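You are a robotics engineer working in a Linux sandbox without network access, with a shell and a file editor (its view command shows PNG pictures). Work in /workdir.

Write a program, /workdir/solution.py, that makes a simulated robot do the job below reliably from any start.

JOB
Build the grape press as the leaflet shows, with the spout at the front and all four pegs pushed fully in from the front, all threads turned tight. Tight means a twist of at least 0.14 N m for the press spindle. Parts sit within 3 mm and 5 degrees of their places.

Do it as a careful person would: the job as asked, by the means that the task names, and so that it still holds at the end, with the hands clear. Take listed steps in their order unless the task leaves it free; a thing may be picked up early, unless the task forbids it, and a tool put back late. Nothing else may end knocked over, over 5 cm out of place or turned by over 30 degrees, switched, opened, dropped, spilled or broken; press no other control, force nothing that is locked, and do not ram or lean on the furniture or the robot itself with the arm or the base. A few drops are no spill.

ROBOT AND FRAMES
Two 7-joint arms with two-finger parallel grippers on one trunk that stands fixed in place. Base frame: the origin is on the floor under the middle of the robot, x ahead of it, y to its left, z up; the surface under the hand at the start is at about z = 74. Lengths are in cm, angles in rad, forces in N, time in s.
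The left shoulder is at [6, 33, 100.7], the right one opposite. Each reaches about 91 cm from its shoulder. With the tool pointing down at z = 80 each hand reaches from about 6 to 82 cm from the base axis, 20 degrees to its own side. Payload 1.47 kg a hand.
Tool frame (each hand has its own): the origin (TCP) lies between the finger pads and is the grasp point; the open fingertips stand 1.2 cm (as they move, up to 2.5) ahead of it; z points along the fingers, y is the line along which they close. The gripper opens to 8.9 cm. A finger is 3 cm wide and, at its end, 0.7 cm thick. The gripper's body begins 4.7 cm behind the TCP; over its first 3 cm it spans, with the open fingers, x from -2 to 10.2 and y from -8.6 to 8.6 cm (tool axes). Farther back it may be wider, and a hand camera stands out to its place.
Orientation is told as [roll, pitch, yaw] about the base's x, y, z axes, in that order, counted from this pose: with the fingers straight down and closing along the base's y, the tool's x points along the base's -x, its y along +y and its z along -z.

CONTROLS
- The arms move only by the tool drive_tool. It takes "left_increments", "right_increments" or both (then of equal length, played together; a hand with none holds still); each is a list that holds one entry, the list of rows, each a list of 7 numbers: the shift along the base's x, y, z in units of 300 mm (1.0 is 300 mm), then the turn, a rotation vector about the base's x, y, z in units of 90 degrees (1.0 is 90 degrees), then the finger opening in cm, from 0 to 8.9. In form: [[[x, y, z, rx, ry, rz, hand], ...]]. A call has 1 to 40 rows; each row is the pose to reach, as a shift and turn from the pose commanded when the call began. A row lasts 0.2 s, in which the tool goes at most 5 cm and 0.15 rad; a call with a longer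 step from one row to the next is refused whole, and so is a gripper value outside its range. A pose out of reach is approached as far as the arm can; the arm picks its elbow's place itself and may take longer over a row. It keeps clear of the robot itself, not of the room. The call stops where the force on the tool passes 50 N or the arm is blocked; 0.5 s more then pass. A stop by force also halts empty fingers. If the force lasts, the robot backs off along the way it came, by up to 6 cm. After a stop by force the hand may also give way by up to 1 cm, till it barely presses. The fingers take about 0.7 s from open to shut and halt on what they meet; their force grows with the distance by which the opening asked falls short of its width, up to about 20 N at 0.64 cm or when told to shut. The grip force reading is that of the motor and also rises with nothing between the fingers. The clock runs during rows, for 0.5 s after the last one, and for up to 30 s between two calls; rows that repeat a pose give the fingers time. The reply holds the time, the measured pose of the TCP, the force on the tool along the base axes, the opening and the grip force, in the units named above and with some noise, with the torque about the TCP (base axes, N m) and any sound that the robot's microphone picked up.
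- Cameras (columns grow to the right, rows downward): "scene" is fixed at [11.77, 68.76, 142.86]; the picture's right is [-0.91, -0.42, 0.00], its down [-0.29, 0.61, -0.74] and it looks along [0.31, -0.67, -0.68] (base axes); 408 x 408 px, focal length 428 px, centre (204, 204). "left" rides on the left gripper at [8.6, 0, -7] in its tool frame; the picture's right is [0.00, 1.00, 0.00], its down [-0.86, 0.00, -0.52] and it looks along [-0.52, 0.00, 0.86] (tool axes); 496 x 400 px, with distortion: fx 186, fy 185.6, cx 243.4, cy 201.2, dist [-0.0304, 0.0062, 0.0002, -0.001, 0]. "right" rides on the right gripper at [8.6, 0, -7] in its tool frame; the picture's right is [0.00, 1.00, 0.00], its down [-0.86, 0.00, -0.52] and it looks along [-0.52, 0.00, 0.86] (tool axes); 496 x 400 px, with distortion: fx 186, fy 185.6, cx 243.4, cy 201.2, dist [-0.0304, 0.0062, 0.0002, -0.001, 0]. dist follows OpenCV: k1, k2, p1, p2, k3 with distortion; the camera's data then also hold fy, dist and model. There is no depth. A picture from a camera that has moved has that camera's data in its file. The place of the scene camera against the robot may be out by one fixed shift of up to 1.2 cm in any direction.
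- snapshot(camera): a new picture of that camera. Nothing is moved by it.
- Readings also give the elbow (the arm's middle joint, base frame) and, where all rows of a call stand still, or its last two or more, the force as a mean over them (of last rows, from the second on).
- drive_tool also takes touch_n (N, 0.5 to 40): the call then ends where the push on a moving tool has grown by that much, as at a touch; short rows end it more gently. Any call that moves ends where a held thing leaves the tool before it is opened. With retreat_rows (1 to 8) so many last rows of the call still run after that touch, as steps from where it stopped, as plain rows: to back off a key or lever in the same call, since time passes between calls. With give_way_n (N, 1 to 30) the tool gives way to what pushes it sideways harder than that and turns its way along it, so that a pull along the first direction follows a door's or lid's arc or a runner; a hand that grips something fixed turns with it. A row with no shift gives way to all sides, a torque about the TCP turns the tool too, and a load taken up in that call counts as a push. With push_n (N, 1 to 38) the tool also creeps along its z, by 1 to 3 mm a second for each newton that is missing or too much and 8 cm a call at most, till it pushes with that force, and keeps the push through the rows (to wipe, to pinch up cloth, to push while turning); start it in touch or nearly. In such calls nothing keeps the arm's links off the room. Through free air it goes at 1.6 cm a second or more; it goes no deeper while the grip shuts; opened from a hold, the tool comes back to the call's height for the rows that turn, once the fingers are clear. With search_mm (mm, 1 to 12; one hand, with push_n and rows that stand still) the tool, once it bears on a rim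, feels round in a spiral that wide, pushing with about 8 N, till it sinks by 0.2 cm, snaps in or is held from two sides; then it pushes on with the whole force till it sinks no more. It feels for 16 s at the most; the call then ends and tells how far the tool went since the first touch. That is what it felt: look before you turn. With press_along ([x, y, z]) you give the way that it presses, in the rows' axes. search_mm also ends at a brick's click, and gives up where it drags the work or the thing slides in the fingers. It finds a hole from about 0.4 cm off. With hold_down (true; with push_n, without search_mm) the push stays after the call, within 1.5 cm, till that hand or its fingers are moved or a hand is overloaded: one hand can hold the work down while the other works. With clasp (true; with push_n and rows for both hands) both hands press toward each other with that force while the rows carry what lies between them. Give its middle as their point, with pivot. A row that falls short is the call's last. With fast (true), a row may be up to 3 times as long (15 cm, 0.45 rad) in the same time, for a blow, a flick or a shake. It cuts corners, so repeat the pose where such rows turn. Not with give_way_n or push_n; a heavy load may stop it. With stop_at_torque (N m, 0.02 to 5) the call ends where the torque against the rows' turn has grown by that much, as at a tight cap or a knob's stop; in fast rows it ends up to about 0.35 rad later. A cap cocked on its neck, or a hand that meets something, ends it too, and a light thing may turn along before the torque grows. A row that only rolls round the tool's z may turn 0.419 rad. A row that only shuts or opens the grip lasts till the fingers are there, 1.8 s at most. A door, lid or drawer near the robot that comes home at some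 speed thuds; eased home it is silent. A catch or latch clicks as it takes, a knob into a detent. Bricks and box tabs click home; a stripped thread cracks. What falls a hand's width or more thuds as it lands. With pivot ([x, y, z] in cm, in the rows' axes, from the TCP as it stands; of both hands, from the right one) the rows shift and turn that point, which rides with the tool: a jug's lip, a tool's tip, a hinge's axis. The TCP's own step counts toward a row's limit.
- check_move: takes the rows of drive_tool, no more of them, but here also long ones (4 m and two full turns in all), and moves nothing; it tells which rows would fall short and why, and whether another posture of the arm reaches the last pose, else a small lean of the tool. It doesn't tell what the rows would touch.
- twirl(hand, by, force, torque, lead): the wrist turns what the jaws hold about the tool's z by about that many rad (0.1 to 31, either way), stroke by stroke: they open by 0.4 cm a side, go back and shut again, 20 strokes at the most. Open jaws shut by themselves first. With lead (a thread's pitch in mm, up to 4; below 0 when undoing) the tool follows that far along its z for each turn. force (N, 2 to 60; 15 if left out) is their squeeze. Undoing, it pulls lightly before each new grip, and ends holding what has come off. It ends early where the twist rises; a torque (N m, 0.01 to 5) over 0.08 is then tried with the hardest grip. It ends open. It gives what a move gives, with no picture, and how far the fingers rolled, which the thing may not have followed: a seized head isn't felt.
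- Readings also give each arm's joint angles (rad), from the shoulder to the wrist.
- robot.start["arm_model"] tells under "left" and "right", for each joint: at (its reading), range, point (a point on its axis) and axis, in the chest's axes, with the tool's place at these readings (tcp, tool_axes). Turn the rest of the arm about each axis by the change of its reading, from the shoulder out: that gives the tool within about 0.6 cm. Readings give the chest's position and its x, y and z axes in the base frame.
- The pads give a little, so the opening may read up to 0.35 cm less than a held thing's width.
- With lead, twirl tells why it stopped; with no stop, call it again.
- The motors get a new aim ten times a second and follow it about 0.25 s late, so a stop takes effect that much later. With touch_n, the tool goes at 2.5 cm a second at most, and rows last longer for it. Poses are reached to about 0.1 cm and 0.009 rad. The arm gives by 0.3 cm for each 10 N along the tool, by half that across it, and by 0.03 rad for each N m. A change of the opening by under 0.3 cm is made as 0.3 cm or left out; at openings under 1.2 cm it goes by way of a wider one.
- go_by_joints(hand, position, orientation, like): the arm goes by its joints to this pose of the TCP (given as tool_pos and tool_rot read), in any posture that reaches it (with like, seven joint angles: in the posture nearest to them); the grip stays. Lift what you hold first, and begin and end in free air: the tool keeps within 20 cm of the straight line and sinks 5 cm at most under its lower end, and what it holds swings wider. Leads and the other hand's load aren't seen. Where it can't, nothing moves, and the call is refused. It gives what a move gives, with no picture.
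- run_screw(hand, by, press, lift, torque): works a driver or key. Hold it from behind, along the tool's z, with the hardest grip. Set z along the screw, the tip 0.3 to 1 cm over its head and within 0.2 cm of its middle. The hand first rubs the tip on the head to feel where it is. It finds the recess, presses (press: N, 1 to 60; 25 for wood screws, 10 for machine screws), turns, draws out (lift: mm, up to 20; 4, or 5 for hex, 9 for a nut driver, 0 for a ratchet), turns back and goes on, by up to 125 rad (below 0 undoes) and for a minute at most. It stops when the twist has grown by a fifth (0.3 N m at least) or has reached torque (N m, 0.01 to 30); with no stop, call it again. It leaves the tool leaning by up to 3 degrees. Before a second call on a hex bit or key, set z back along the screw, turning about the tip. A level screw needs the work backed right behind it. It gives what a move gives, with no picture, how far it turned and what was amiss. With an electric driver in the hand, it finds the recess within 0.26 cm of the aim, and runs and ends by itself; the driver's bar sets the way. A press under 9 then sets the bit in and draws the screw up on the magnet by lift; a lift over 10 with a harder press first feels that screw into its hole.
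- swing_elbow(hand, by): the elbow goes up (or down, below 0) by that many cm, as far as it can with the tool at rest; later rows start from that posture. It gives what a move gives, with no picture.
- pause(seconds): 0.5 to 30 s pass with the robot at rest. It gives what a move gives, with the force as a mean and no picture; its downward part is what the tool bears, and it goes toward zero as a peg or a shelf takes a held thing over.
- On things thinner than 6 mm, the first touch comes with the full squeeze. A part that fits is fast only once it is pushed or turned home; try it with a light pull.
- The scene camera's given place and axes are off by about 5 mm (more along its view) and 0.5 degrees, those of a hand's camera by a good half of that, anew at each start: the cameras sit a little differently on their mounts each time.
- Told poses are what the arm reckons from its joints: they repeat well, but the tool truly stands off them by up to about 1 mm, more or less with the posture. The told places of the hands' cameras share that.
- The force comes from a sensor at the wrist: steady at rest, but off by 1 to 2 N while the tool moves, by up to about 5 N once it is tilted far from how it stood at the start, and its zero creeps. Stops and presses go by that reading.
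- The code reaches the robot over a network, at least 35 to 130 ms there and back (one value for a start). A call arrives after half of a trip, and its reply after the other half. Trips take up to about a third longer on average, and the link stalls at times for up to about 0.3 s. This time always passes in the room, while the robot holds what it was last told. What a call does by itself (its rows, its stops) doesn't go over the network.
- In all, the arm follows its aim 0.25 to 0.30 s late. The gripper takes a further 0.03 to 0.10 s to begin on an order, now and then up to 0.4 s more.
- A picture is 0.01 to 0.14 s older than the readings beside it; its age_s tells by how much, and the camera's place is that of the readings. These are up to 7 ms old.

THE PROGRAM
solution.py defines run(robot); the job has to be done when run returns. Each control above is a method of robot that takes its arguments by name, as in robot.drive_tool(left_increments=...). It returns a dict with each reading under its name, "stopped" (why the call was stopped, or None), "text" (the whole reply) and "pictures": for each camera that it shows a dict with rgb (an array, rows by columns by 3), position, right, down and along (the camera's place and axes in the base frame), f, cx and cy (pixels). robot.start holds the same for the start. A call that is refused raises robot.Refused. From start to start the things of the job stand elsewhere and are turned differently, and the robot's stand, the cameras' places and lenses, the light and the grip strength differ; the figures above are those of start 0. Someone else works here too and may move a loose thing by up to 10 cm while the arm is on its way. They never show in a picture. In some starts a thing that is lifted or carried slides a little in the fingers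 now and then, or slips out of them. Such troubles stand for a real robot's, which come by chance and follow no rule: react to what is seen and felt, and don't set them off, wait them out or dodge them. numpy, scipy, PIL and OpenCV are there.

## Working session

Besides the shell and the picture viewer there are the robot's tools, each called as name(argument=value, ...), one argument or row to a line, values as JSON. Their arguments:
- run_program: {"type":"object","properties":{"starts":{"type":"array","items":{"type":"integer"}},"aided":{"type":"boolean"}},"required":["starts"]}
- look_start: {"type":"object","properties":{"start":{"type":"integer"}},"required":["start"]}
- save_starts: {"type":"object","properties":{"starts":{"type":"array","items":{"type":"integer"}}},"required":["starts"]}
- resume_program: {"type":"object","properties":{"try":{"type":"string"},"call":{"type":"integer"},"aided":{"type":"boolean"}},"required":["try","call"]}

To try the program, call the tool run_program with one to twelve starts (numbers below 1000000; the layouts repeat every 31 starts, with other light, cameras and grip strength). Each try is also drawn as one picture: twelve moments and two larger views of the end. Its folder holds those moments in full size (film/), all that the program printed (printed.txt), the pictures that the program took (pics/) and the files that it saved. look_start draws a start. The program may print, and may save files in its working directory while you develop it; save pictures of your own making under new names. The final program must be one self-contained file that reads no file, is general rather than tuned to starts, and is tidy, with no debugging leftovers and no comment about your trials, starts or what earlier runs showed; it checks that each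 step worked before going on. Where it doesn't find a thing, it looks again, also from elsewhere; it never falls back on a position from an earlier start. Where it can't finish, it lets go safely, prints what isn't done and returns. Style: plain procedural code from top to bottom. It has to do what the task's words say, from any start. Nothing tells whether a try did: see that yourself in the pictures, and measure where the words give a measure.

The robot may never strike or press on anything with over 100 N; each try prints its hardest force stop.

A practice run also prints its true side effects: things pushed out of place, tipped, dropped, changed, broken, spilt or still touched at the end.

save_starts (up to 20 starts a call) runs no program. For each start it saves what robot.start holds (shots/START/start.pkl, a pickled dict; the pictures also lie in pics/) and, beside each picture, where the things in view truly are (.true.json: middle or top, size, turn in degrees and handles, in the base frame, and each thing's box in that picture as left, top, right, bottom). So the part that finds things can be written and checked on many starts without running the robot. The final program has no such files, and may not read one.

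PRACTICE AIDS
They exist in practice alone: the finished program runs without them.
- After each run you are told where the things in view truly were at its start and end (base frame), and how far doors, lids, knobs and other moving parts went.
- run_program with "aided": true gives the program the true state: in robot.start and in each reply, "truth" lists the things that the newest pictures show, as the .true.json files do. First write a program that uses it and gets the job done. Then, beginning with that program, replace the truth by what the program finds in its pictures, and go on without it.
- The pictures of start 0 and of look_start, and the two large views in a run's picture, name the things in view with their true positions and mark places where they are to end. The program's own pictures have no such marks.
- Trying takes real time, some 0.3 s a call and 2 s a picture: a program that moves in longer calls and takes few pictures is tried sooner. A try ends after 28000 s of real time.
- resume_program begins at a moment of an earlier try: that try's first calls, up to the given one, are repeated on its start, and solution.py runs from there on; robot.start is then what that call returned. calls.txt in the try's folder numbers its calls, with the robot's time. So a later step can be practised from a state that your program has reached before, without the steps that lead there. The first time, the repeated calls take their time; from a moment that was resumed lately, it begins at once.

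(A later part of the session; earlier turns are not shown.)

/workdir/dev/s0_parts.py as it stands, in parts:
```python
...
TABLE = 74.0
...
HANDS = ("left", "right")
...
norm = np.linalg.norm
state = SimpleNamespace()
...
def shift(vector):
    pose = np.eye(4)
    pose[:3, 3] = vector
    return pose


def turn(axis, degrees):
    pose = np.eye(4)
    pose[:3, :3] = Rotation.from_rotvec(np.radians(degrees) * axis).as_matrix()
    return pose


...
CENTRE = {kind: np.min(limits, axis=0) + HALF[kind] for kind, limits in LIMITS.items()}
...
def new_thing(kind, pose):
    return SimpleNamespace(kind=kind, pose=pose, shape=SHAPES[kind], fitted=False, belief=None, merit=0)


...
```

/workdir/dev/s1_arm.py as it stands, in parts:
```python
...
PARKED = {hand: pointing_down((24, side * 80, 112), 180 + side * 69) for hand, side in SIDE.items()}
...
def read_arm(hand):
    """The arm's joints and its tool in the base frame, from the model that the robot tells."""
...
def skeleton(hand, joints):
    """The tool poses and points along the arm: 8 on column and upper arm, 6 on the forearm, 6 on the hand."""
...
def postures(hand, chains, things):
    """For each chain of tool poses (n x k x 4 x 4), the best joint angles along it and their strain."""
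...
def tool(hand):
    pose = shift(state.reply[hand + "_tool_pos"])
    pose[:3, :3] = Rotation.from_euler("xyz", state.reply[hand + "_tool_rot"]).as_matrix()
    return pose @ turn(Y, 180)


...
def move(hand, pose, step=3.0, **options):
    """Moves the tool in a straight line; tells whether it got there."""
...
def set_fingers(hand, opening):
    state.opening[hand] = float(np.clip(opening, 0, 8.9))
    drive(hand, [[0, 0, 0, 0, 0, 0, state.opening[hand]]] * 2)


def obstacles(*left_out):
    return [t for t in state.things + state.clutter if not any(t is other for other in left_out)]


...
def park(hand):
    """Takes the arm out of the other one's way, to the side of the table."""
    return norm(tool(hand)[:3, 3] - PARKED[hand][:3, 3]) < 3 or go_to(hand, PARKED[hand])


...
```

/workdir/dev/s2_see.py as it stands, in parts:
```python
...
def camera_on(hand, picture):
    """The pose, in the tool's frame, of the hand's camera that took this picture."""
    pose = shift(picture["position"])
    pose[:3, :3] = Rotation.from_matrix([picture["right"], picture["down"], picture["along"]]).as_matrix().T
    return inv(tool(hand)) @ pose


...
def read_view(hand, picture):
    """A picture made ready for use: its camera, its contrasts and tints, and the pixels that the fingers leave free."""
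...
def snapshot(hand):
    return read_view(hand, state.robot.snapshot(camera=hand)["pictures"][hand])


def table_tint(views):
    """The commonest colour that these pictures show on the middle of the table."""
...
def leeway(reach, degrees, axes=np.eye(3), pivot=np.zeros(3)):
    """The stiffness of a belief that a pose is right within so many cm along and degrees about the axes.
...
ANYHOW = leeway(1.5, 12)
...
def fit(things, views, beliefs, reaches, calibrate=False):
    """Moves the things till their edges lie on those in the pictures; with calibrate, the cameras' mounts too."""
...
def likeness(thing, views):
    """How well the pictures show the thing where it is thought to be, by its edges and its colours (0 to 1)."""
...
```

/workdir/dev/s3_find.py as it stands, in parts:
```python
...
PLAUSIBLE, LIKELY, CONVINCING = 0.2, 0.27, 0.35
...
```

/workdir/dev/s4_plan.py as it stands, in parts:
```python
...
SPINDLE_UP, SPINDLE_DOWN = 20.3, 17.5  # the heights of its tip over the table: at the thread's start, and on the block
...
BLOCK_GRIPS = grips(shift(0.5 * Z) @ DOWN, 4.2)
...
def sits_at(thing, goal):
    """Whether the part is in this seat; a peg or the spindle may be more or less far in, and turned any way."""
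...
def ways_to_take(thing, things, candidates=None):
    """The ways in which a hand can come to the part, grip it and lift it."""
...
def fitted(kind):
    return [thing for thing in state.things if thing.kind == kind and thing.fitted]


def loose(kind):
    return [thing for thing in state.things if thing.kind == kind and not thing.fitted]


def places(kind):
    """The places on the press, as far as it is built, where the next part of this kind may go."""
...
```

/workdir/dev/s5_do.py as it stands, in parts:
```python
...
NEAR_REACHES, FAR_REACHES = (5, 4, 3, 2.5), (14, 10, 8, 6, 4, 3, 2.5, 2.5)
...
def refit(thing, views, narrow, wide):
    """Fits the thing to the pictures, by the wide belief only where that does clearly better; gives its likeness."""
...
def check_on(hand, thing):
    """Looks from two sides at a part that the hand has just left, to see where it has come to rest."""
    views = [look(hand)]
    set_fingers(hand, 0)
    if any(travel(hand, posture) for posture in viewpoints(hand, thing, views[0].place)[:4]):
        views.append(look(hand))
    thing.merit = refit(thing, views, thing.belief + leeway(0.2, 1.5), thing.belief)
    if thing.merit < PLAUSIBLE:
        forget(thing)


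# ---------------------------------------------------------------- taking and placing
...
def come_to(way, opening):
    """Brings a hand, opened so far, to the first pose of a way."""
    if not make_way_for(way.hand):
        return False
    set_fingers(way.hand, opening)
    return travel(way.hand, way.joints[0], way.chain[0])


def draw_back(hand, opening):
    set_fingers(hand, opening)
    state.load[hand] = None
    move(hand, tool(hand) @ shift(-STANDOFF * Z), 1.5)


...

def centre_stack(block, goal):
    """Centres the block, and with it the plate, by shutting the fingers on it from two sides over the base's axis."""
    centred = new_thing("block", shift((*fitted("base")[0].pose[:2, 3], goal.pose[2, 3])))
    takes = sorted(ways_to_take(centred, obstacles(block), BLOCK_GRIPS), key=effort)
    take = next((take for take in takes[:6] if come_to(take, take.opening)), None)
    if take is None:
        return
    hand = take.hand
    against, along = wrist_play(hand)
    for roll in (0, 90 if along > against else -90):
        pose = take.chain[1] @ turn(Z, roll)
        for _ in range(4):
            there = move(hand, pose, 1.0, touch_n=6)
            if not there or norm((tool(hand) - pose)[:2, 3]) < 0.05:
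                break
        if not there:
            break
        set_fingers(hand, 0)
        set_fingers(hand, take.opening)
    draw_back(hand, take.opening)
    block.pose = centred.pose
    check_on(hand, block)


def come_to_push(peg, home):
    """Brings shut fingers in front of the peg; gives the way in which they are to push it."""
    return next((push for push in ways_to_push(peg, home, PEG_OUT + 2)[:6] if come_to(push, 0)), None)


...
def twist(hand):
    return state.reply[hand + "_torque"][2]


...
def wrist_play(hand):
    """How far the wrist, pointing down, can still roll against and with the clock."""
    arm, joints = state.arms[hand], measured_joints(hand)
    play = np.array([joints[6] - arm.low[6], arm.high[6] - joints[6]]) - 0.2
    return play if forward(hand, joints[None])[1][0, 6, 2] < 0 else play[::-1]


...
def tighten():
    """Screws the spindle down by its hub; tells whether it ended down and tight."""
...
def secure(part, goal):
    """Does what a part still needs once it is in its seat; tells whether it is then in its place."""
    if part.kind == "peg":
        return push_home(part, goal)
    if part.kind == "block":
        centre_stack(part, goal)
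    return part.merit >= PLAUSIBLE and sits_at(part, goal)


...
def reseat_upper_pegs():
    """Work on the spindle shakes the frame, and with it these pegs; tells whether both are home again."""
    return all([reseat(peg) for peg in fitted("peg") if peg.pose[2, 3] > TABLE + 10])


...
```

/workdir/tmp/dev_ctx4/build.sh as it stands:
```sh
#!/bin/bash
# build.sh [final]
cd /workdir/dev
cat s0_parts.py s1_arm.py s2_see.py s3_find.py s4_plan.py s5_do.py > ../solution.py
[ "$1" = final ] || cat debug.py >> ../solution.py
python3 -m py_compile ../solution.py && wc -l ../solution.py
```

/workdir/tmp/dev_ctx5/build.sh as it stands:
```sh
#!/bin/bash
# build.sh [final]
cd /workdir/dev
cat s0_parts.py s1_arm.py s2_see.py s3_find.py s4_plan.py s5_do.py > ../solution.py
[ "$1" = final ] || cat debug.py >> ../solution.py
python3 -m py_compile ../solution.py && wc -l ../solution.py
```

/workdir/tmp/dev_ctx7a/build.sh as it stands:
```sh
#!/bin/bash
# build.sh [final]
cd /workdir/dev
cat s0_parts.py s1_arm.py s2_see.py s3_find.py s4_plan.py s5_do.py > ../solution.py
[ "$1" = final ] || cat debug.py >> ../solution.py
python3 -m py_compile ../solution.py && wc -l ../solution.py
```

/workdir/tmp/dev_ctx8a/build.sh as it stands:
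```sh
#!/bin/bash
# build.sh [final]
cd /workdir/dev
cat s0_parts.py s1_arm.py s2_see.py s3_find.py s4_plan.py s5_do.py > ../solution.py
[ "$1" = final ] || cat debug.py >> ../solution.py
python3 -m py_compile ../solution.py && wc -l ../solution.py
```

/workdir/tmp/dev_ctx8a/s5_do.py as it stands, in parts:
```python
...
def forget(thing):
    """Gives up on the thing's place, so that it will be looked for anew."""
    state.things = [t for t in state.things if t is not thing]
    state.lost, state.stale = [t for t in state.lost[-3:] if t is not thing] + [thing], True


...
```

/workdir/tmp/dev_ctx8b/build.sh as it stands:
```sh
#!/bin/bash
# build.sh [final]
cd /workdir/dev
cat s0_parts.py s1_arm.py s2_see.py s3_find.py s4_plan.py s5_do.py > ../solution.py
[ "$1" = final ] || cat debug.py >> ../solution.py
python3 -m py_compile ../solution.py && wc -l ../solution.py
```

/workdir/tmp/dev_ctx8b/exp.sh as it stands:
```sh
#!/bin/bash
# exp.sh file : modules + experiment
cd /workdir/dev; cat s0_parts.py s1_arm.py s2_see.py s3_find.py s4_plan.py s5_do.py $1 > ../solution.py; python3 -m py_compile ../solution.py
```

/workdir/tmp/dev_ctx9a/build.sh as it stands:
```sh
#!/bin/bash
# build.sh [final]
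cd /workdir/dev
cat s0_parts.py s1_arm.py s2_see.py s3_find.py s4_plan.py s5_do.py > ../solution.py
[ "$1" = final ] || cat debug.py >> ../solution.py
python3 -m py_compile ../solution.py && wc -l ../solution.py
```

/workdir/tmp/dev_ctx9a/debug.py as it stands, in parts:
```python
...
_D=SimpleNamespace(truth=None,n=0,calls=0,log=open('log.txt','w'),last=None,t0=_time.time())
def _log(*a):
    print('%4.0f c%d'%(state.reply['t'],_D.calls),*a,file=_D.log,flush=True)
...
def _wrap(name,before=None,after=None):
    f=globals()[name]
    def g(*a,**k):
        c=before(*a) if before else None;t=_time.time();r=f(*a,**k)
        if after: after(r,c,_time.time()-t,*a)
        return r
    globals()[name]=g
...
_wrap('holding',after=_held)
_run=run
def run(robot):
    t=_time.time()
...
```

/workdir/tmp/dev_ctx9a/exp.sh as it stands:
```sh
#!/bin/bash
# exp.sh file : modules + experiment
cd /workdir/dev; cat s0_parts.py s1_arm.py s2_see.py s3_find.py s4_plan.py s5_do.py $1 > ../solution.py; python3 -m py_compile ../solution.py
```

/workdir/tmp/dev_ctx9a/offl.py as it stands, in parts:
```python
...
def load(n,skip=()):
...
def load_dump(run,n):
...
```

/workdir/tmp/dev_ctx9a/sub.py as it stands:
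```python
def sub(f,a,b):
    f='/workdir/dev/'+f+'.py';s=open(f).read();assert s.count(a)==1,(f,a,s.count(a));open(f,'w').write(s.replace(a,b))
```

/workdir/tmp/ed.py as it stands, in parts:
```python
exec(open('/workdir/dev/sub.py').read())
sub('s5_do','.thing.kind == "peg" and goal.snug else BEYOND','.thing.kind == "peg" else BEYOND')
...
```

```bash
cd /workdir/dev; cat > /tmp/ed4.py <<'EOF'
exec(open('/workdir/dev/sub.py').read())
s=open('s5_do.py').read()
a=s.index('def centre_stack(');b=s.index('def come_to_push(')
s=s[:a]+'''def centre_stack(block):
    """Centres block and plate by shutting the fingers on the block from two sides; tells whether it still sits."""
    axis = fitted("base")[0].pose[:2, 3]
    centred = new_thing("block", shift((*axis, places("block")[0].pose[2, 3])))
    takes = sorted(ways_to_take(centred, obstacles(block), BLOCK_GRIPS), key=effort)
    take = next((take for take in takes[:6] if come_to(take, take.opening)), None)
    if take is None:
        return True
    hand = take.hand
    against, along = wrist_play(hand)
    for roll in (0, 90 if along > against else -90):
        pose = take.chain[1] @ turn(Z, roll)
        for _ in range(4):
            there = move(hand, pose, 1.0, touch_n=6)
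            if not there or norm(tool(hand)[:2, 3] - axis) < 0.05:
                break
        if not there:
            break
        set_fingers(hand, 0)
        set_fingers(hand, take.opening)
    draw_back(hand, take.opening)
    for thing in (block, *fitted("plate")):
        thing.pose = shift((*axis, thing.pose[2, 3]))
    return check_on(hand, block) and sits_at(block, places("block")[0])


'''+s[b:]
open('s5_do.py','w').write(s)
sub('s5_do','''    if part.kind == "block":
        centre_stack(part, goal)
    return part.merit >= PLAUSIBLE and sits_at(part, goal)
''','''    return part.kind != "block" or centre_stack(part)
''')
sub('s5_do','''    """Looks from two sides at a part that the hand has just left, to see where it has come to rest."""''','''    """Looks from two sides where a part that the hand has just left has come to rest; tells whether it is seen."""''')
sub('s5_do','''    if thing.merit < PLAUSIBLE:
        forget(thing)
''','''    if thing.merit < PLAUSIBLE:
        forget(thing)
    return thing.merit >= PLAUSIBLE
''')
s=open('debug.py').read()
s=s.replace("_run=run\n","""_wrap('centre_stack',before=lambda b:_log('  CENTRE from',b.pose[:2,3]),after=lambda r,c,dt,b:_log('  centred',r,[(t['name'][-5:],t['centre'][:2]) for t in _D.truth or [] if t['name'][-5:] in('plate','block','asket')][:3]))
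_wrap('find_thread',before=lambda h,z:tool(h)[2,3],after=lambda r,c,dt,h,z:_log('  FIND THREAD',z,'rose',tool(h)[2,3]-c))
_run=run
""")
open('debug.py','w').write(s)
EOF
python3 /tmp/ed4.py; ./build.sh final; python3 ../tmp/unused.py; sed -n '/^def find_thread/,/^# ------/p' s5_do.py; ls ../runs/030_start7/ | tail -22 | tr '\n' ' '
```

```text
1811 ../solution.py
unused top ['run']
dupes []
nodoc []
long []
def find_thread(hand, height):
    """Lifts the gripped spindle, whose tip is at this height, and if it comes loose lowers it on to the thread's start."""
    start = tool(hand)
    seat = shift((TABLE + SPINDLE_UP - height) * Z) @ start
    move(hand, shift(BEYOND * Z) @ seat, 0.1, touch_n=4)
    if tool(hand)[2, 3] > start[2, 3] + 1:
        move(hand, shift(BEYOND * Z) @ seat, 0.1, touch_n=4)
        move(hand, shift(-BEYOND * Z) @ seat, 0.1, touch_n=4)


def tighten():
    """Screws the spindle down by its hub; tells whether it ended down and tight."""
    spindle, nut = fitted("spindle")[0], fitted("beam")[0].pose[:2, 3]
    takes = sorted(ways_to_take(spindle, obstacles(spindle), HUB_GRIPS), key=effort)
    hand = next((take.hand for take in takes if come_to(take, take.opening)), None)
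    for _ in range(24 if hand else 0):
        refit(spindle, [look(hand)], leeway((0.1, 0.1, 0.15), (1, 1, 3)), leeway((0.2, 0.2, 0.6), (2, 2, 20)))
        above = shift((*nut, spindle.pose[2, 3] + STANDOFF)) @ turn(Z, np.degrees(np.arctan2(*spindle.pose[1::-1, 0])))
        above = above @ HUB_GRIPS[0].pose
        back = wrist_play(hand)[0]
        drive(hand, clockwise(hand, (back + turn_between(above, tool(hand))[2]) % np.pi - back, 0.4))
        above = min((above, above @ turn(Z, 180)), key=lambda pose: norm(turn_between(pose, tool(hand))))
        tight = False
        if move(hand, shift(-3.5 * Z) @ above) and move(hand, shift(-STANDOFF * Z) @ above, 0.5, touch_n=6):
            idle = twist(hand)
            set_fingers(hand, 0)
            start = tool(hand)
            if abs(state.reply[hand + "_grip_width"] - HUB_GRIPS[0].width) < 0.45:
                tight = stroke(hand, idle)
                if not tight and spindle.pose[2, 3] < TABLE + SPINDLE_DOWN + 0.2:
                    find_thread(hand, spindle.pose[2, 3])
                spindle.pose = tool(hand) @ inv(start) @ spindle.pose
        draw_back(hand, HUB_GRIPS[0].openings[0])
        if tight and spindle.pose[2, 3] < TABLE + SPINDLE_DOWN + 0.4:
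            return True
    return False


# ---------------------------------------------------------------- the job
d066_lift_peg.pkl d067_hover_peg.pkl d068_fit_beam.pkl d069_fit_spindle.pkl d070_grip_spindle.pkl d071_lift_spindle.pkl d072_hover_spindle.pkl d073_fit_spindle.pkl d074_fit_spindle.pkl d075_fit_spindle.pkl d076_fit_spindle.pkl d077_fit_spindle.pkl d078_fit_spindle.pkl d079_fit_spindle.pkl d080_fit_spindle.pkl d081_fit_spindle.pkl film film.png log.txt pics printed.txt solution.py 
```

```bash
cd /workdir; cat dev/offl.py; cat dev/par.sh
```

```text
import pickle,sys,time
for f in('s0_parts','s1_arm','s2_see','s3_find','s4_plan','s5_do'): exec(compile(open(f'/workdir/dev/{f}.py').read(),f,'exec'))
def cams(n):
    st=pickle.load(open(f'/workdir/shots/{n%31}/start.pkl','rb'));state.reply=st;state.cameras={h:camera_on(h,st['pictures'][h]) for h in HANDS}
def load(n,skip=()):
    cams(n)
    sh=pickle.load(open(f'/workdir/data/s{n}.pkl','rb'))
    state.mounts={h:np.zeros(6) for h in HANDS};state.things=[];state.lost=[];state.clutter=[];views=[];truth={}
    for k,(h,p,r,t) in enumerate(sh):
        for x in t or []: truth[(x['name'],tuple(x['centre']))]=x
        if k%10 in skip: continue
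        state.reply=r;v=read_view(h,p);v.rgb=p['rgb'][:len(v.free)];views.append(v)
    state.tints={h:table_tint([v for v in views if v.hand==h]) for h in HANDS}
    return views,list(truth.values())
NAMES={'must pan':'pan','grape basket':'basket','pressing plate':'plate','thrust block':'block','press beam':'beam','press post':'post','walnut peg':'peg','press spindle':'spindle','peg holder':'peg holder','post holder':'post holder','press leaflet':'leaflet'}
PAINT=dict(table=(128,128,128),maple=(120,255,255),oak=(0,140,255),walnut=(20,50,110),red=(0,0,255),paper=(255,255,255),steel=(255,200,120),floor=(180,130,200),clay=(255,0,255),green=(0,200,0),dark=(90,0,0))
def paint(v):
    return (sum(colours(v)[n].astype(np.float32)[:,None]*np.float32(c) for n,c in PAINT.items()).reshape(*v.free.shape,3)*(0.4+0.6*v.free[...,None])).astype(np.uint8)
def overlay(v,things,s=2):
    im=cv2.resize(v.rgb[:,:,::-1],None,fx=s,fy=s,interpolation=cv2.INTER_CUBIC).copy()
    im[cv2.resize((~v.free).astype(np.uint8),None,fx=s,fy=s,interpolation=0)>0]//=np.uint8([1,2,2])
    for t in things:
        p,n=visible_edges(v,t)
        for q in project(v,apply(t.pose,p))[0]: cv2.circle(im,(int(((q[0]+.5)*s-.5)*16),int(((q[1]+.5)*s-.5)*16)),14,(255,255,0),-1,cv2.LINE_AA,4)
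    return im
def mont(ims,cols,out='/workdir/tmp/a.png'):
    ims=list(ims)
    while len(ims)%cols: ims.append(np.zeros_like(ims[0]))
    cv2.imwrite(out,np.vstack([np.hstack(ims[i:i+cols]) for i in range(0,len(ims),cols)]))
def truth_of(kind,tr): return [t for t in tr if NAMES.get(t['name'])==kind]
def err(thing,tr):
    ts=truth_of(thing.kind,tr)
    if not ts: return np.zeros(3)*np.nan,None
    t=min(ts,key=lambda t:norm(middle(thing)-t['centre']))
    return middle(thing)-t['centre'],t
def yaw_of(p): return np.degrees(np.arctan2(p[1,0],p[0,0]))
np.set_printoptions(precision=2,suppress=True,linewidth=160)
LAYOUTS=(0,1,4,6,7,9,12,16,18,21,25,30)
def load_fit(n):
    V,tr=load(n);ths,state.mounts,state.table=pickle.load(open(f'/workdir/data/fit{n}.pkl','rb'))
    state.things=[new_thing(k,p) for k,p in ths];return V,tr
def crop(v,th,size=300,half=None,things=None):
    c,l=project(v,middle(th)[None]);r=(half or SIZE[th.kind]*1.05)*v.focal[0]/l[0,2];s=size/2/r
    M=np.float32([[s,0,size/2-s*c[0,0]],[0,s,size/2-s*c[0,1]]])
    im=cv2.warpAffine(v.rgb[:,:,::-1],M,(size,size),flags=cv2.INTER_CUBIC)
    m=cv2.warpAffine((~v.free).astype(np.uint8),M,(size,size),flags=0);im[m>0]//=np.uint8([1,2,2])
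    for t in [th] if things is None else things:
        p,n=visible_edges(v,t)
        if not len(p): continue
        q=project(v,apply(t.pose,p))[0];o,st=find_edges(v,q,n,3)
        for a,g in zip(q@M[:,:2].T+M[:,2],st*np.exp(-(o/1.2)**2)): cv2.circle(im,(int(a[0]*16),int(a[1]*16)),18,(255,255,0) if g>.5 else (255,0,255),-1,cv2.LINE_AA,4)
    return im
def load_stock(n):
    V,tr=load(n);ths,state.mounts,state.table,state.clutter=pickle.load(open(f'/workdir/data/stock{n}.pkl','rb'))
    state.things=[new_thing(k,p) for k,p,a in ths]
    for t,(k,p,a) in zip(state.things,ths): t.belief=ANYHOW if a else ON_TABLE;t.merit=.6
    return V,tr
def fake_robot():
    st=pickle.load(open('/workdir/shots/0/start.pkl','rb'));state.robot=SimpleNamespace(start=st);state.reply=st
    state.arms={h:read_arm(h) for h in HANDS};state.idle={h:np.full((1,3),999.) for h in HANDS};state.load={h:None for h in HANDS};state.shunned=[];state.lost=[]
    state.parked={h:postures(h,pointing_down((24,SIDE[h]*80,112),180+SIDE[h]*69)[None,None],[])[0][0,0] for h in HANDS}
    state.rest=state.pq=state.parked;state.idle=state.parked={h:skeleton(h,state.parked[h][None])[1][0] for h in HANDS}
def load_world(n):
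    ths,state.mounts,state.table,state.clutter=pickle.load(open(f'/workdir/data/stock{n}.pkl','rb'))
    state.things=[new_thing(k,p) for k,p,a in ths];b=state.things[0];b.fitted=True;b.pose=b.pose@turn(Z,180*(b.pose[0,0]<0));fake_robot()
def tdesc(p): return 'tilt%3.0f dir%4.0f cam%s'%(np.degrees(np.arccos(np.clip(-p[2,2],-1,1))),np.degrees(np.arctan2(p[1,2],p[0,2])),p[:3,0].round(1))
ORDER=("pan","basket","plate","block","post","post","peg","peg","beam","peg","peg","spindle")
def advance(k):
    for kind in ORDER[:k]:
        th=[x for x in state.things if x.kind==kind and not x.fitted][0];th.pose=places(kind)[0].pose@(shift(2.2*Z) if kind=='peg' else SAME);th.fitted=True
def limiter(pose,width,things):
    pts,pads=hand_points(width+GAP);P=apply(pose,pts)
    c=[((P[:,2]-TABLE-pads).min(),'table'),(room(P+0,pads,[]),'clutter/table')]+[((distance_to(t.shape,apply(inv(t.pose),P))-pads).min(),t.kind) for t in things]
    return min(c,key=lambda x:x[0])
def why(options,things,hands=HANDS,top=4):
    options=[o for o in options if o.chain[1][2,2]<.1]
    L=[min([limiter(p,o.grip.width,things) for p in o.chain[:]],key=lambda x:x[0]) for o in options]
    ok=[o for o,l in zip(options,L) if l[0]>0]
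    print('    options',len(options),'clear',len(ok),'best',[(round(float(l[0]),2),l[1],tdesc(o.chain[1])) for l,o in sorted(zip(L,options),key=lambda x:-x[0][0])[:top]])
    if ok: print('    ik',{h:int(np.isfinite(postures(h,np.array([o.chain for o in ok]),things)[1]).sum()) for h in hands})
def diagnose(thing,goals,things=None):
    global workable
    things=obstacles(thing) if things is None else things;w=workable
    def spy(o,h,t):
        why(o[::max(1,len(o)//1500)],t,h);r=w(o,h,t);print('    workable',len(r));return r
    workable=spy
    print('  plan',bool(plan_transfer(thing,goals,things)));workable=w
import glob
def load_dump(run,n):
    f=glob.glob(f'/workdir/runs/{run}/d{n:03d}_*.pkl')[0];d=pickle.load(open(f,'rb'));cams(int(run.split('start')[1]));fake_robot();state.cameras=d.get('cameras',state.cameras)
    state.things=[]
    for k,p,ft,b in d['things']:
        t=new_thing(k,p);t.fitted=ft;t.belief=b;t.merit=.6;state.things.append(t)
    state.clutter=[new_thing(k,p) for k,p in d['clutter']];state.mounts=d['mounts'];state.tints=d['tints'];state.table=d['table']
    V=[]
    for h,p,r,t in d.get('views',[]):
        state.reply=r;v=read_view(h,p);v.rgb=p['rgb'][:len(v.free)];v.truth=t;V.append(v)
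        if 'cameras' not in d and d['tag']!='stock': v.place=np.array(p['position']);v.axes=Rotation.from_matrix([p['right'],p['down'],p['along']]).as_matrix()
    state.reply=d['reply'];state.opening={h:state.reply[h+'_grip_width'] for h in HANDS}
    th=None
    if 'end' in d: th=min(state.things,key=lambda t:np.abs(t.pose-d['end']).sum())
    return d,V,th
#!/bin/bash
# par.sh script args... : splits args over two processes
export OMP_NUM_THREADS=1 OPENBLAS_NUM_THREADS=1
s=$1; shift; a=("$@"); h=$(( (${#a[@]}+1)/2 ))
python3 $s "${a[@]:0:$h}" > /workdir/tmp/o1.txt 2>&1 &
python3 $s "${a[@]:$h}" > /workdir/tmp/o2.txt 2>&1; wait; cat /workdir/tmp/o1.txt /workdir/tmp/o2.txt
```

```bash
cd /workdir; cat > tmp/c3.py <<'EOF'
exec(open('/workdir/dev/offl.py').read())
import os
for r in sys.argv[1:]:
    run=os.path.basename(r);out=[]
    for f in sorted(glob.glob(r+'/d*_fit_spindle.pkl')):
        n=int(os.path.basename(f)[1:4]);d,V,th=load_dump(run,n)
        if d['start'][2,3]<92.6: continue
        th.pose=d['start'];m=refit(th,V,*d['beliefs']);z=th.pose[2,3]-d['end'][2,3]
        th.pose=shift((TABLE+SPINDLE_DOWN-d['start'][2,3])*Z)@d['start'];fit([th],V,[d['beliefs'][0]],NEAR_REACHES)
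        out.append('%.2f/%.2f%s'%(m,likeness(th,V),'!!!' if abs(z)>.2 else ''))
    print(run,*out)
EOF
dev/par.sh tmp/c3.py runs/030_* runs/032_* runs/033_*
cat > dev/ex5.py <<'EOF'

np.set_printoptions(precision=2,suppress=True)
import pickle as _pickle
def run(robot):
    d=_pickle.load(open('/workdir/runs/030_start7/d073_fit_spindle.pkl','rb'));state.robot=robot;state.reply=robot.start
    state.arms={h:read_arm(h) for h in HANDS};state.things=[]
    for k,p,ft,b in d['things']:
        t=new_thing(k,p);t.fitted=ft;t.belief=b;t.merit=.6;state.things.append(t)
    state.clutter=[new_thing(k,p) for k,p in d['clutter']];state.mounts={h:np.zeros(6) for h in HANDS};state.table=d['table']
    state.opening={h:0. for h in HANDS};state.opening['left']=3.65;state.load={h:None for h in HANDS};state.lost=[];state.shunned=[];state.surveys=1;state.stale=False
    state.idle={h:np.full((1,3),999.) for h in HANDS}
    state.rest={h:postures(h,PARKED[h][None,None],[])[0][0,0] for h in HANDS}
    state.parked={h:skeleton(h,state.rest[h][None])[1][0] for h in HANDS}
    pics={h:robot.snapshot(camera=h)['pictures'][h] for h in HANDS}
    state.cameras={h:camera_on(h,pics[h]) for h in HANDS}
    state.tints={h:table_tint([read_view(h,pics[h])]) for h in HANDS};print(state.tints,d['tints'])
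    sp=loose('spindle')[0];goal=places('spindle')[0];sp.pose=goal.pose@turn(Z,-20+90*0);sp.belief=ANYHOW
    best=None
    v=snapshot('left')
    for yaw in (-20,70):
        sp.pose=goal.pose@turn(Z,yaw);m=refit(sp,[v],ANYHOW+leeway(.2,1.5),ANYHOW)
        if not best or m>best[0]: best=(m,yaw)
    sp.pose=goal.pose@turn(Z,best[1]);print(best)
    print('seen',check_on('left',sp),sp.merit,sp.pose[:3,3],[sits_at(sp,g) for g in places('spindle')][:1]);sp.fitted=True
    g=globals();f0,s0=find_thread,stroke
    def f(h,z):
        a=tool(h)[2,3];f0(h,z);print('find',z,tool(h)[2,3]-a)
    def s(h,i):
        r=s0(h,i);print('stroke',r,round(tool(h)[2,3],2),twist(h));return r
    g['find_thread'],g['stroke']=f,s
    print('reseat',reseat_upper_pegs());print('tight',tighten());print('reseat',reseat_upper_pegs())
    for h in HANDS: park(h)
EOF
dev/exp.sh ex5.py
```

```text
030_start10 0.51/0.21 0.51/0.18 0.56/0.24 0.57/0.31 0.54/0.32 0.55/0.37
030_start11 0.47/0.13 0.51/0.16 0.57/0.22 0.58/0.24 0.55/0.23 0.60/0.28
030_start12 0.48/0.18 0.59/0.14 0.67/0.25 0.61/0.20 0.66/0.28 0.65/0.30
030_start13 0.51/0.26 0.55/0.17 0.57/0.18 0.58/0.20 0.58/0.22
030_start14 0.44/0.11 0.51/0.21 0.50/0.17 0.54/0.20 0.53/0.21 0.56/0.26
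030_start3 0.39/0.16 0.52/0.17 0.46/0.17 0.49/0.20 0.53/0.29
030_start7 0.42/0.21 0.63/0.12 0.63/0.20 0.61/0.21 0.66/0.24
030_start8 0.49/0.17 0.55/0.21 0.53/0.18 0.58/0.24 0.61/0.23 0.64/0.26
032_start23 0.45/0.17 0.55/0.10 0.57/0.22 0.58/0.23 0.59/0.25
032_start24
032_start25 0.45/0.16 0.54/0.15 0.56/0.21 0.57/0.12 0.54/0.21
032_start26 0.48/0.12 0.54/0.16 0.60/0.23 0.54/0.17 0.60/0.25
032_start27 0.43/0.18 0.54/0.26 0.50/0.16 0.54/0.16 0.56/0.18 0.56/0.25
032_start28 0.44/0.10 0.45/0.18 0.48/0.20 0.51/0.25 0.52/0.27 0.53/0.35
032_start29 0.43/0.13 0.59/0.19 0.58/0.21 0.49/0.22 0.54/0.21
032_start30 0.48/0.18 0.54/0.20 0.55/0.20 0.59/0.20 0.58/0.19 0.56/0.31
033_start32 0.46/0.17 0.63/0.23 0.62/0.22 0.59/0.24 0.64/0.31 0.60/0.29
033_start37 0.48/0.19 0.57/0.26 0.62/0.21 0.59/0.21 0.60/0.19 0.64/0.28
033_start46 0.46/0.19 0.53/0.16 0.59/0.18 0.57/0.20 0.60/0.23
033_start49 0.45/0.13 0.43/0.20 0.58/0.20 0.54/0.17 0.57/0.18 0.57/0.34
033_start50 0.44/0.14 0.57/0.25 0.60/0.26 0.61/0.26 0.63/0.28 0.63/0.51
033_start51 0.52/0.19 0.51/0.20 0.53/0.15 0.51/0.18 0.53/0.21 0.58/0.25
033_start53 0.50/0.15 0.48/0.25 0.63/0.25 0.62/0.27 0.64/0.27
033_start55 0.47/0.22 0.55/0.10 0.56/0.23 0.56/0.27 0.54/0.25
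```

resume_program(
  try="034_start131",
  call=551,
)

```text
start 131: the program ran to its end; ended at 1121 s after 132 calls; force stops 0; side effects: none; picture: runs/039_start131/film.png
truly, at the start (base frame, cm): must pan middle [38.6, -27.7, 75.0], turned 106.0 degrees; grape basket middle [57.4, -29.6, 77.7], turned -90.0 degrees; pressing plate middle [45.0, -48.1, 76.1], turned 109.0 degrees; thrust block middle [60.6, -18.7, 75.2], turned -81.0 degrees; press beam middle [48.0, 22.8, 75.9], turned -90.0 degrees; press post middle [35.1, -6.1, 75.6], turned -13.0 degrees; walnut peg middle [31.1, 25.8, 76.5], turned -92.0 degrees; walnut peg middle [30.8, 16.6, 76.5], turned -92.0 degrees; press post middle [34.9, 38.0, 75.6], turned 125.0 degrees; walnut peg middle [31.0, 21.2, 76.5], turned -92.0 degrees; walnut peg middle [30.6, 12.0, 76.5], turned -92.0 degrees; press spindle middle [67.9, -1.0, 75.3], turned 97.0 degrees; peg holder middle [31.9, 18.9, 75.3], turned -92.0 degrees; post holder middle [59.5, 22.0, 75.9], turned -90.0 degrees
truly, at the end (base frame, cm): must pan middle [48.6, -6.9, 81.0], turned -88.0 degrees; grape basket middle [50.1, -6.9, 84.1], turned -60.0 degrees; pressing plate middle [49.9, -6.8, 87.7], turned 157.0 degrees; thrust block middle [50.0, -6.8, 90.2], turned -64.0 degrees; press beam middle [50.0, -7.0, 94.3], turned -90.0 degrees; press post middle [50.0, -17.5, 86.2], turned 90.0 degrees; walnut peg middle [49.5, 3.5, 94.1], turned -89.0 degrees; walnut peg middle [49.4, -17.5, 78.1], turned -90.0 degrees; press post middle [50.1, 3.5, 86.2], turned 90.0 degrees; walnut peg middle [49.4, -17.6, 94.1], turned -90.0 degrees; walnut peg middle [49.4, 3.5, 78.1], turned -90.0 degrees; press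 spindle middle [50.0, -7.0, 96.3], turned -110.0 degrees
{'left': array([0.31, 0.08, 4.87]), 'right': array([0.22, 0.04, 4.94])} {'left': array([0.17, 0.07, 4.77]), 'right': array([0.18, 0.03, 4.96])}
(np.float64(0.4748668889666478), -20)
seen True 0.412234868976088 [50.19 -7.06 91.36] [np.True_]
reseat True
stroke False 101.14 0.01
find 91.22784543704854 2.6599999999999966
stroke False 103.51 -0.01
stroke False 103.07 -0.02
stroke False 102.81 -0.02
stroke False 102.44 0.03
stroke False 102.16 0.04
stroke False 101.68 0.04
stroke False 101.3 0.04
stroke True 101.03 0.12
tight True
reseat True
```

```bash
cd /workdir; dev/build.sh; cp -r dev tmp/dev_ctx9b; df -h /workdir | tail -1
```

```text
1897 ../solution.py
/dev/vda        252G  9.0G   73G  12% /
```

run_program(
  starts=[127,131,134,135,136,137,138,140],
  aided=true,
)

```text
start 127: the program ran to its end; ended at 960 s after 608 calls; force stops 0; side effects: none; picture: runs/040_start127/film.png
truly, at the start (base frame, cm): must pan middle [48.9, -12.6, 75.0], turned -98.0 degrees; grape basket middle [68.5, -15.8, 77.7], turned -168.0 degrees; pressing plate middle [37.3, -28.8, 76.1], turned -73.0 degrees; thrust block middle [68.3, -36.6, 75.2], turned -15.0 degrees; press beam middle [54.1, 46.3, 75.9], turned 82.0 degrees; press post middle [72.8, 15.0, 75.6], turned -3.0 degrees; walnut peg middle [34.4, 43.0, 76.5], turned -73.0 degrees; walnut peg middle [37.1, 34.2, 76.5], turned -73.0 degrees; press post middle [57.6, 23.7, 75.6], turned -104.0 degrees; walnut peg middle [35.7, 38.6, 76.5], turned -73.0 degrees; walnut peg middle [38.4, 29.8, 76.5], turned -73.0 degrees; press spindle middle [40.5, 8.3, 75.3], turned 29.0 degrees; peg holder middle [37.3, 36.8, 75.3],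 turned -73.0 degrees; post holder middle [64.5, 37.0, 75.9], turned -90.0 degrees
truly, at the end (base frame, cm): must pan middle [53.6, 8.0, 81.0], turned -90.0 degrees; grape basket middle [54.9, 8.1, 84.1], turned -148.0 degrees; pressing plate middle [54.9, 8.1, 87.7], turned -32.0 degrees; thrust block middle [54.9, 8.0, 90.2], turned 27.0 degrees; press beam middle [55.1, 8.0, 94.3], turned 90.0 degrees; press post middle [55.0, -2.5, 86.2], turned -90.0 degrees; walnut peg middle [54.5, -2.5, 94.1], turned -90.0 degrees; walnut peg middle [54.4, -2.5, 78.1], turned -90.0 degrees; press post middle [55.0, 18.5, 86.2], turned 90.0 degrees; walnut peg middle [54.5, 18.5, 94.1], turned -90.0 degrees; walnut peg middle [54.4, 18.5, 78.1], turned -90.0 degrees; press spindle middle [55.1, 8.0, 96.3], turned 91.0 degrees
The press is built, and its spindle took a twist of 0.22 N m.

start 131: the program ran to its end; ended at 1416 s after 916 calls; force stops 0; side effects: none; picture: runs/040_start131/film.png
truly, at the start (base frame, cm): must pan middle [38.6, -27.7, 75.0], turned 106.0 degrees; grape basket middle [57.4, -29.6, 77.7], turned -90.0 degrees; pressing plate middle [45.0, -48.1, 76.1], turned 109.0 degrees; thrust block middle [60.6, -18.7, 75.2], turned -81.0 degrees; press beam middle [48.0, 22.8, 75.9], turned -90.0 degrees; press post middle [35.1, -6.1, 75.6], turned -13.0 degrees; walnut peg middle [31.1, 25.8, 76.5], turned -92.0 degrees; walnut peg middle [30.8, 16.6, 76.5], turned -92.0 degrees; press post middle [34.9, 38.0, 75.6], turned 125.0 degrees; walnut peg middle [31.0, 21.2, 76.5], turned -92.0 degrees; walnut peg middle [30.6, 12.0, 76.5], turned -92.0 degrees; press spindle middle [67.9, -1.0, 75.3], turned 97.0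 degrees; peg holder middle [31.9, 18.9, 75.3], turned -92.0 degrees; post holder middle [59.5, 22.0, 75.9], turned -90.0 degrees
truly, at the end (base frame, cm): must pan middle [48.6, -7.0, 81.0], turned -91.0 degrees; grape basket middle [50.0, -6.9, 84.1], turned -62.0 degrees; pressing plate middle [50.0, -7.0, 87.7], turned 158.0 degrees; thrust block middle [50.0, -7.0, 90.2], turned -68.0 degrees; press beam middle [50.1, -7.0, 94.3], turned -90.0 degrees; press post middle [50.0, -17.5, 86.2], turned 90.0 degrees; walnut peg middle [49.5, 3.6, 94.1], turned -90.0 degrees; walnut peg middle [49.4, -17.5, 78.1], turned -90.0 degrees; press post middle [50.0, 3.5, 86.2], turned 90.0 degrees; walnut peg middle [49.5, -17.5, 94.1], turned -90.0 degrees; walnut peg middle [49.4, 3.5, 78.1], turned -90.0 degrees; press spindle middle [50.1, -7.0, 96.3], turned 71.0 degrees
The press is built, and its spindle took a twist of 0.22 N m.

start 134: the program ran to its end; ended at 1102 s after 640 calls; force stops 0; side effects: none; picture: runs/040_start134/film.png
truly, at the start (base frame, cm): must pan middle [54.4, -32.3, 75.0], turned -5.0 degrees; grape basket middle [71.2, -17.8, 77.7], turned 180.0 degrees; pressing plate middle [39.7, -36.8, 76.1], turned 3.0 degrees; thrust block middle [66.2, -41.3, 75.2], turned 115.0 degrees; press beam middle [51.4, 22.7, 75.9], turned -95.0 degrees; press post middle [68.4, 36.8, 75.6], turned 41.0 degrees; walnut peg middle [40.9, 18.4, 76.5], turned -106.0 degrees; walnut peg middle [38.4, 9.6, 76.5], turned -106.0 degrees; press post middle [59.4, 30.8, 83.7], turned 3.0 degrees; walnut peg middle [39.7, 14.0, 76.5], turned -106.0 degrees; walnut peg middle [37.2, 5.1, 76.5], turned -106.0 degrees;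 press spindle middle [49.6, -2.0, 78.8], turned 176.0 degrees; peg holder middle [40.0, 11.6, 75.3], turned -106.0 degrees; post holder middle [64.5, 17.0, 75.9], turned -90.0 degrees
truly, at the end (base frame, cm): must pan middle [53.6, -12.0, 81.0], turned -90.0 degrees; grape basket middle [55.0, -12.1, 84.1], turned -171.0 degrees; pressing plate middle [54.9, -12.0, 87.7], turned 37.0 degrees; thrust block middle [54.9, -12.0, 90.2], turned 146.0 degrees; press beam middle [55.0, -11.9, 94.3], turned -90.0 degrees; press post middle [55.0, -22.5, 86.2], turned -91.0 degrees; walnut peg middle [54.4, -22.4, 94.1], turned -91.0 degrees; walnut peg middle [54.4, -22.5, 78.1], turned -89.0 degrees; press post middle [55.0, -1.5, 86.2], turned -90.0 degrees; walnut peg middle [54.5, -1.5, 94.1], turned -90.0 degrees; walnut peg middle [54.4, -1.5, 78.1], turned -90.0 degrees; press spindle middle [55.0, -11.9, 96.3], turned 179.0 degrees
The press is built, and its spindle took a twist of 0.22 N m.

start 135: the program ran to its end; ended at 1174 s after 708 calls; force stops 0; side effects: none; picture: runs/040_start135/film.png
truly, at the start (base frame, cm): must pan middle [32.6, -15.6, 75.0], turned 99.0 degrees; grape basket middle [58.4, -16.0, 77.7], turned 22.0 degrees; pressing plate middle [30.0, -37.1, 76.1], turned -59.0 degrees; thrust block middle [46.8, -15.7, 75.2], turned -36.0 degrees; press beam middle [44.0, 48.8, 75.9], turned 91.0 degrees; press post middle [51.4, 14.3, 83.7], turned 23.0 degrees; walnut peg middle [32.7, 39.3, 76.5], turned -79.0 degrees; walnut peg middle [34.5, 30.3, 76.5], turned -79.0 degrees; press post middle [32.4, 11.4, 75.6], turned 141.0 degrees; walnut peg middle [33.6, 34.8, 76.5], turned -79.0 degrees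; walnut peg middle [35.3, 25.7, 76.5], turned -79.0 degrees; press spindle middle [66.7, 34.1, 75.3], turned -156.0 degrees; post holder middle [54.5, 32.0, 75.9], turned -90.0 degrees; peg holder middle [35.0, 32.8, 75.3], turned -79.0 degrees
truly, at the end (base frame, cm): must pan middle [43.6, 2.9, 81.0], turned -91.0 degrees; grape basket middle [45.1, 3.0, 84.1], turned 47.0 degrees; pressing plate middle [45.0, 3.1, 87.7], turned -9.0 degrees; thrust block middle [45.0, 3.0, 90.2], turned -21.0 degrees; press beam middle [45.1, 3.0, 94.3], turned 90.0 degrees; press post middle [45.0, 13.5, 86.2], turned 90.0 degrees; walnut peg middle [44.5, 13.4, 94.1], turned -90.0 degrees; walnut peg middle [44.4, 13.5, 78.1], turned -90.0 degrees; press post middle [45.0, -7.5, 86.2], turned -90.0 degrees; walnut peg middle [44.4, -7.6, 94.1], turned -90.0 degrees; walnut peg middle [44.4, -7.5, 78.1], turned -90.0 degrees; press spindle middle [45.1, 3.0, 96.3], turned 121.0 degrees
The press is built, and its spindle took a twist of 0.22 N m.

start 136: the program ran to its end; ended at 1071 s after 639 calls; force stops 0; side effects: none; picture: runs/040_start136/film.png
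truly, at the start (base frame, cm): must pan middle [43.6, -36.4, 75.0], turned 98.0 degrees; grape basket middle [65.8, -23.1, 77.7], turned -2.0 degrees; pressing plate middle [65.7, -38.0, 76.1], turned -19.0 degrees; thrust block middle [49.5, -15.0, 75.2], turned 150.0 degrees; press beam middle [51.3, 32.5, 75.9], turned -86.0 degrees; press post middle [75.4, 30.8, 75.6], turned 175.0 degrees; walnut peg middle [34.5, 33.4, 76.5], turned -68.0 degrees; walnut peg middle [37.9, 24.9, 76.5], turned -68.0 degrees; press post middle [80.9, 24.1, 75.8], turned 146.0 degrees; walnut peg middle [36.2, 29.2, 76.5], turned -68.0 degrees; walnut peg middle [39.6, 20.6, 76.5], turned -68.0 degrees; press spindle middle [59.0, 8.2, 78.8], turned 55.0 degrees; peg holder middle [37.9, 27.5, 75.3], turned -68.0 degrees; post holder middle [65.2, 30.4, 75.9], turned -81.0 degrees
truly, at the end (base frame, cm): must pan middle [53.7, -1.9, 81.0], turned -91.0 degrees; grape basket middle [55.2, -2.0, 84.1], turned 17.0 degrees; pressing plate middle [55.0, -2.0, 87.7], turned 23.0 degrees; thrust block middle [55.0, -2.0, 90.2], turned 165.0 degrees; press beam middle [55.0, -2.0, 94.3], turned -90.0 degrees; press post middle [55.0, -12.5, 86.2], turned -90.0 degrees; walnut peg middle [54.4, -12.5, 94.1], turned -90.0 degrees; walnut peg middle [54.4, -12.5, 78.1], turned -90.0 degrees; press post middle [55.0, 8.5, 86.2], turned -90.0 degrees; walnut peg middle [54.4, 8.5, 94.1], turned -90.0 degrees; walnut peg middle [54.4, 8.6, 78.1], turned -90.0 degrees; press spindle middle [55.0, -2.0, 96.3], turned 60.0 degrees
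The press is built, and its spindle took a twist of 0.22 N m.

start 137: the program ran to its end; ended at 1781 s after 1110 calls; force stops 0; side effects: none; picture: runs/040_start137/film.png
truly, at the start (base frame, cm): must pan middle [37.2, -27.6, 75.0], turned 29.0 degrees; grape basket middle [64.2, -47.5, 77.7], turned 41.0 degrees; pressing plate middle [46.9, -51.2, 76.1], turned 98.0 degrees; thrust block middle [66.0, -31.1, 75.2], turned 165.0 degrees; press beam middle [48.5, 24.0, 75.9], turned -90.0 degrees; press post middle [29.7, 5.8, 75.6], turned 100.0 degrees; walnut peg middle [37.5, 26.8, 76.5], turned -90.0 degrees; walnut peg middle [37.5, 17.6, 76.5], turned -90.0 degrees; press post middle [68.8, 32.0, 75.6], turned -150.0 degrees; walnut peg middle [37.5, 22.2, 76.5], turned -90.0 degrees; walnut peg middle [37.5, 13.0, 76.5], turned -90.0 degrees; press spindle middle [61.1, 1.5, 75.3], turned -172.0 degrees; peg holder middle [38.5, 20.0, 75.3], turned -90.0 degrees; post holder middle [59.5, 22.0, 75.9], turned -90.0 degrees
truly, at the end (base frame, cm): must pan middle [48.8, -7.0, 81.0], turned -91.0 degrees; grape basket middle [50.1, -7.0, 84.1], turned 83.0 degrees; pressing plate middle [50.0, -7.0, 87.7], turned 151.0 degrees; thrust block middle [50.0, -7.0, 90.2], turned -146.0 degrees; press beam middle [50.0, -6.9, 94.3], turned -90.0 degrees; press post middle [50.0, 3.5, 86.2], turned 90.0 degrees; walnut peg middle [49.4, -17.5, 94.1], turned -90.0 degrees; walnut peg middle [49.4, -17.5, 78.1], turned -90.0 degrees; press post middle [50.0, -17.5, 86.2], turned -90.0 degrees; walnut peg middle [49.5, 3.6, 94.1], turned -90.0 degrees; walnut peg middle [49.4, 3.5, 78.1], turned -90.0 degrees; press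 spindle middle [50.0, -6.9, 96.3], turned 90.0 degrees
The press is built, and its spindle took a twist of 0.22 N m.

start 138: the program ran to its end; ended at 1220 s after 730 calls; force stops 0; side effects: none; picture: runs/040_start138/film.png
truly, at the start (base frame, cm): must pan middle [31.2, -10.8, 75.0], turned -89.0 degrees; grape basket middle [60.1, -35.6, 77.7], turned -35.0 degrees; pressing plate middle [48.9, -10.5, 76.1], turned -152.0 degrees; thrust block middle [62.8, -9.3, 75.2], turned -111.0 degrees; press beam middle [45.3, 41.5, 75.9], turned -89.0 degrees; press post middle [25.3, 48.6, 75.6], turned -40.0 degrees; walnut peg middle [36.6, 43.3, 76.5], turned -114.0 degrees; walnut peg middle [32.9, 34.9, 76.5], turned -114.0 degrees; press post middle [62.1, 23.7, 75.6], turned -5.0 degrees; walnut peg middle [34.8, 39.1, 76.5], turned -114.0 degrees; walnut peg middle [31.1, 30.7, 76.5], turned -114.0 degrees; press spindle middle [35.8, 20.8, 75.3], turned -6.0 degrees; peg holder middle [34.8, 36.6, 75.3], turned -114.0 degrees; post holder middle [54.5, 37.0, 75.9], turned -90.0 degrees
truly, at the end (base frame, cm): must pan middle [43.8, 7.9, 81.0], turned -88.0 degrees; grape basket middle [45.1, 8.0, 84.1], turned 12.0 degrees; pressing plate middle [45.0, 8.1, 87.7], turned -135.0 degrees; thrust block middle [44.9, 8.1, 90.2], turned -95.0 degrees; press beam middle [45.0, 8.0, 94.3], turned -90.0 degrees; press post middle [45.0, -2.5, 86.2], turned -90.0 degrees; walnut peg middle [44.4, -2.5, 78.1], turned -90.0 degrees; press post middle [45.1, 18.5, 86.2], turned -90.0 degrees; walnut peg middle [44.4, -2.5, 94.1], turned -90.0 degrees; walnut peg middle [44.5, 18.5, 94.1], turned -90.0 degrees; press spindle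 middle [45.0, 8.0, 96.3], turned 90.0 degrees
The press is built, and its spindle took a twist of 0.22 N m.

start 140: the program ran to its end; ended at 1827 s after 1211 calls; force stops 0; side effects: none; picture: runs/040_start140/film.png
truly, at the start (base frame, cm): must pan middle [35.8, -26.7, 75.0], turned 142.0 degrees; grape basket middle [57.8, -31.0, 77.7], turned -111.0 degrees; pressing plate middle [41.9, -43.4, 76.1], turned 100.0 degrees; thrust block middle [64.5, -50.6, 75.2], turned 61.0 degrees; press beam middle [48.7, 38.5, 75.9], turned -1.0 degrees; press post middle [62.1, 34.0, 78.0], turned -91.0 degrees; walnut peg middle [44.8, 23.8, 76.5], turned -98.0 degrees; walnut peg middle [43.5, 14.7, 76.5], turned -98.0 degrees; press post middle [60.1, -1.1, 83.7], turned -3.0 degrees; walnut peg middle [44.1, 19.2, 76.5], turned -98.0 degrees; walnut peg middle [42.9, 10.1, 76.5], turned -98.0 degrees; press spindle middle [29.3, 15.9, 75.3], turned 74.0 degrees; peg holder middle [44.8, 16.9, 75.3], turned -98.0 degrees; post holder middle [54.5, 22.0, 75.9], turned -90.0 degrees; press leaflet middle [78.2, 2.8, 87.3], turned -96.0 degrees
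truly, at the end (base frame, cm): must pan middle [43.5, -7.0, 81.0], turned -91.0 degrees; grape basket middle [45.1, -7.0, 84.1], turned -60.0 degrees; pressing plate middle [45.0, -7.0, 87.7], turned 149.0 degrees; thrust block middle [45.0, -7.0, 90.2], turned 108.0 degrees; press beam middle [45.1, -6.9, 94.3], turned -90.0 degrees; press post middle [45.0, 3.5, 86.2], turned 90.0 degrees; walnut peg middle [44.5, 3.5, 94.1], turned -90.0 degrees; walnut peg middle [38.3, -15.9, 74.7], turned -83.0 degrees; press post middle [45.0, -17.5, 86.2], turned -90.0 degrees; walnut peg middle [44.4, -17.4, 78.1], turned -90.0 degrees; walnut peg middle [44.4, 3.5, 78.1], turned -90.0 degrees; press spindle middle [29.3, 15.9, 75.3], turned 74.0 degrees
Not done: fitting peg, spindle and tightening the spindle.
```

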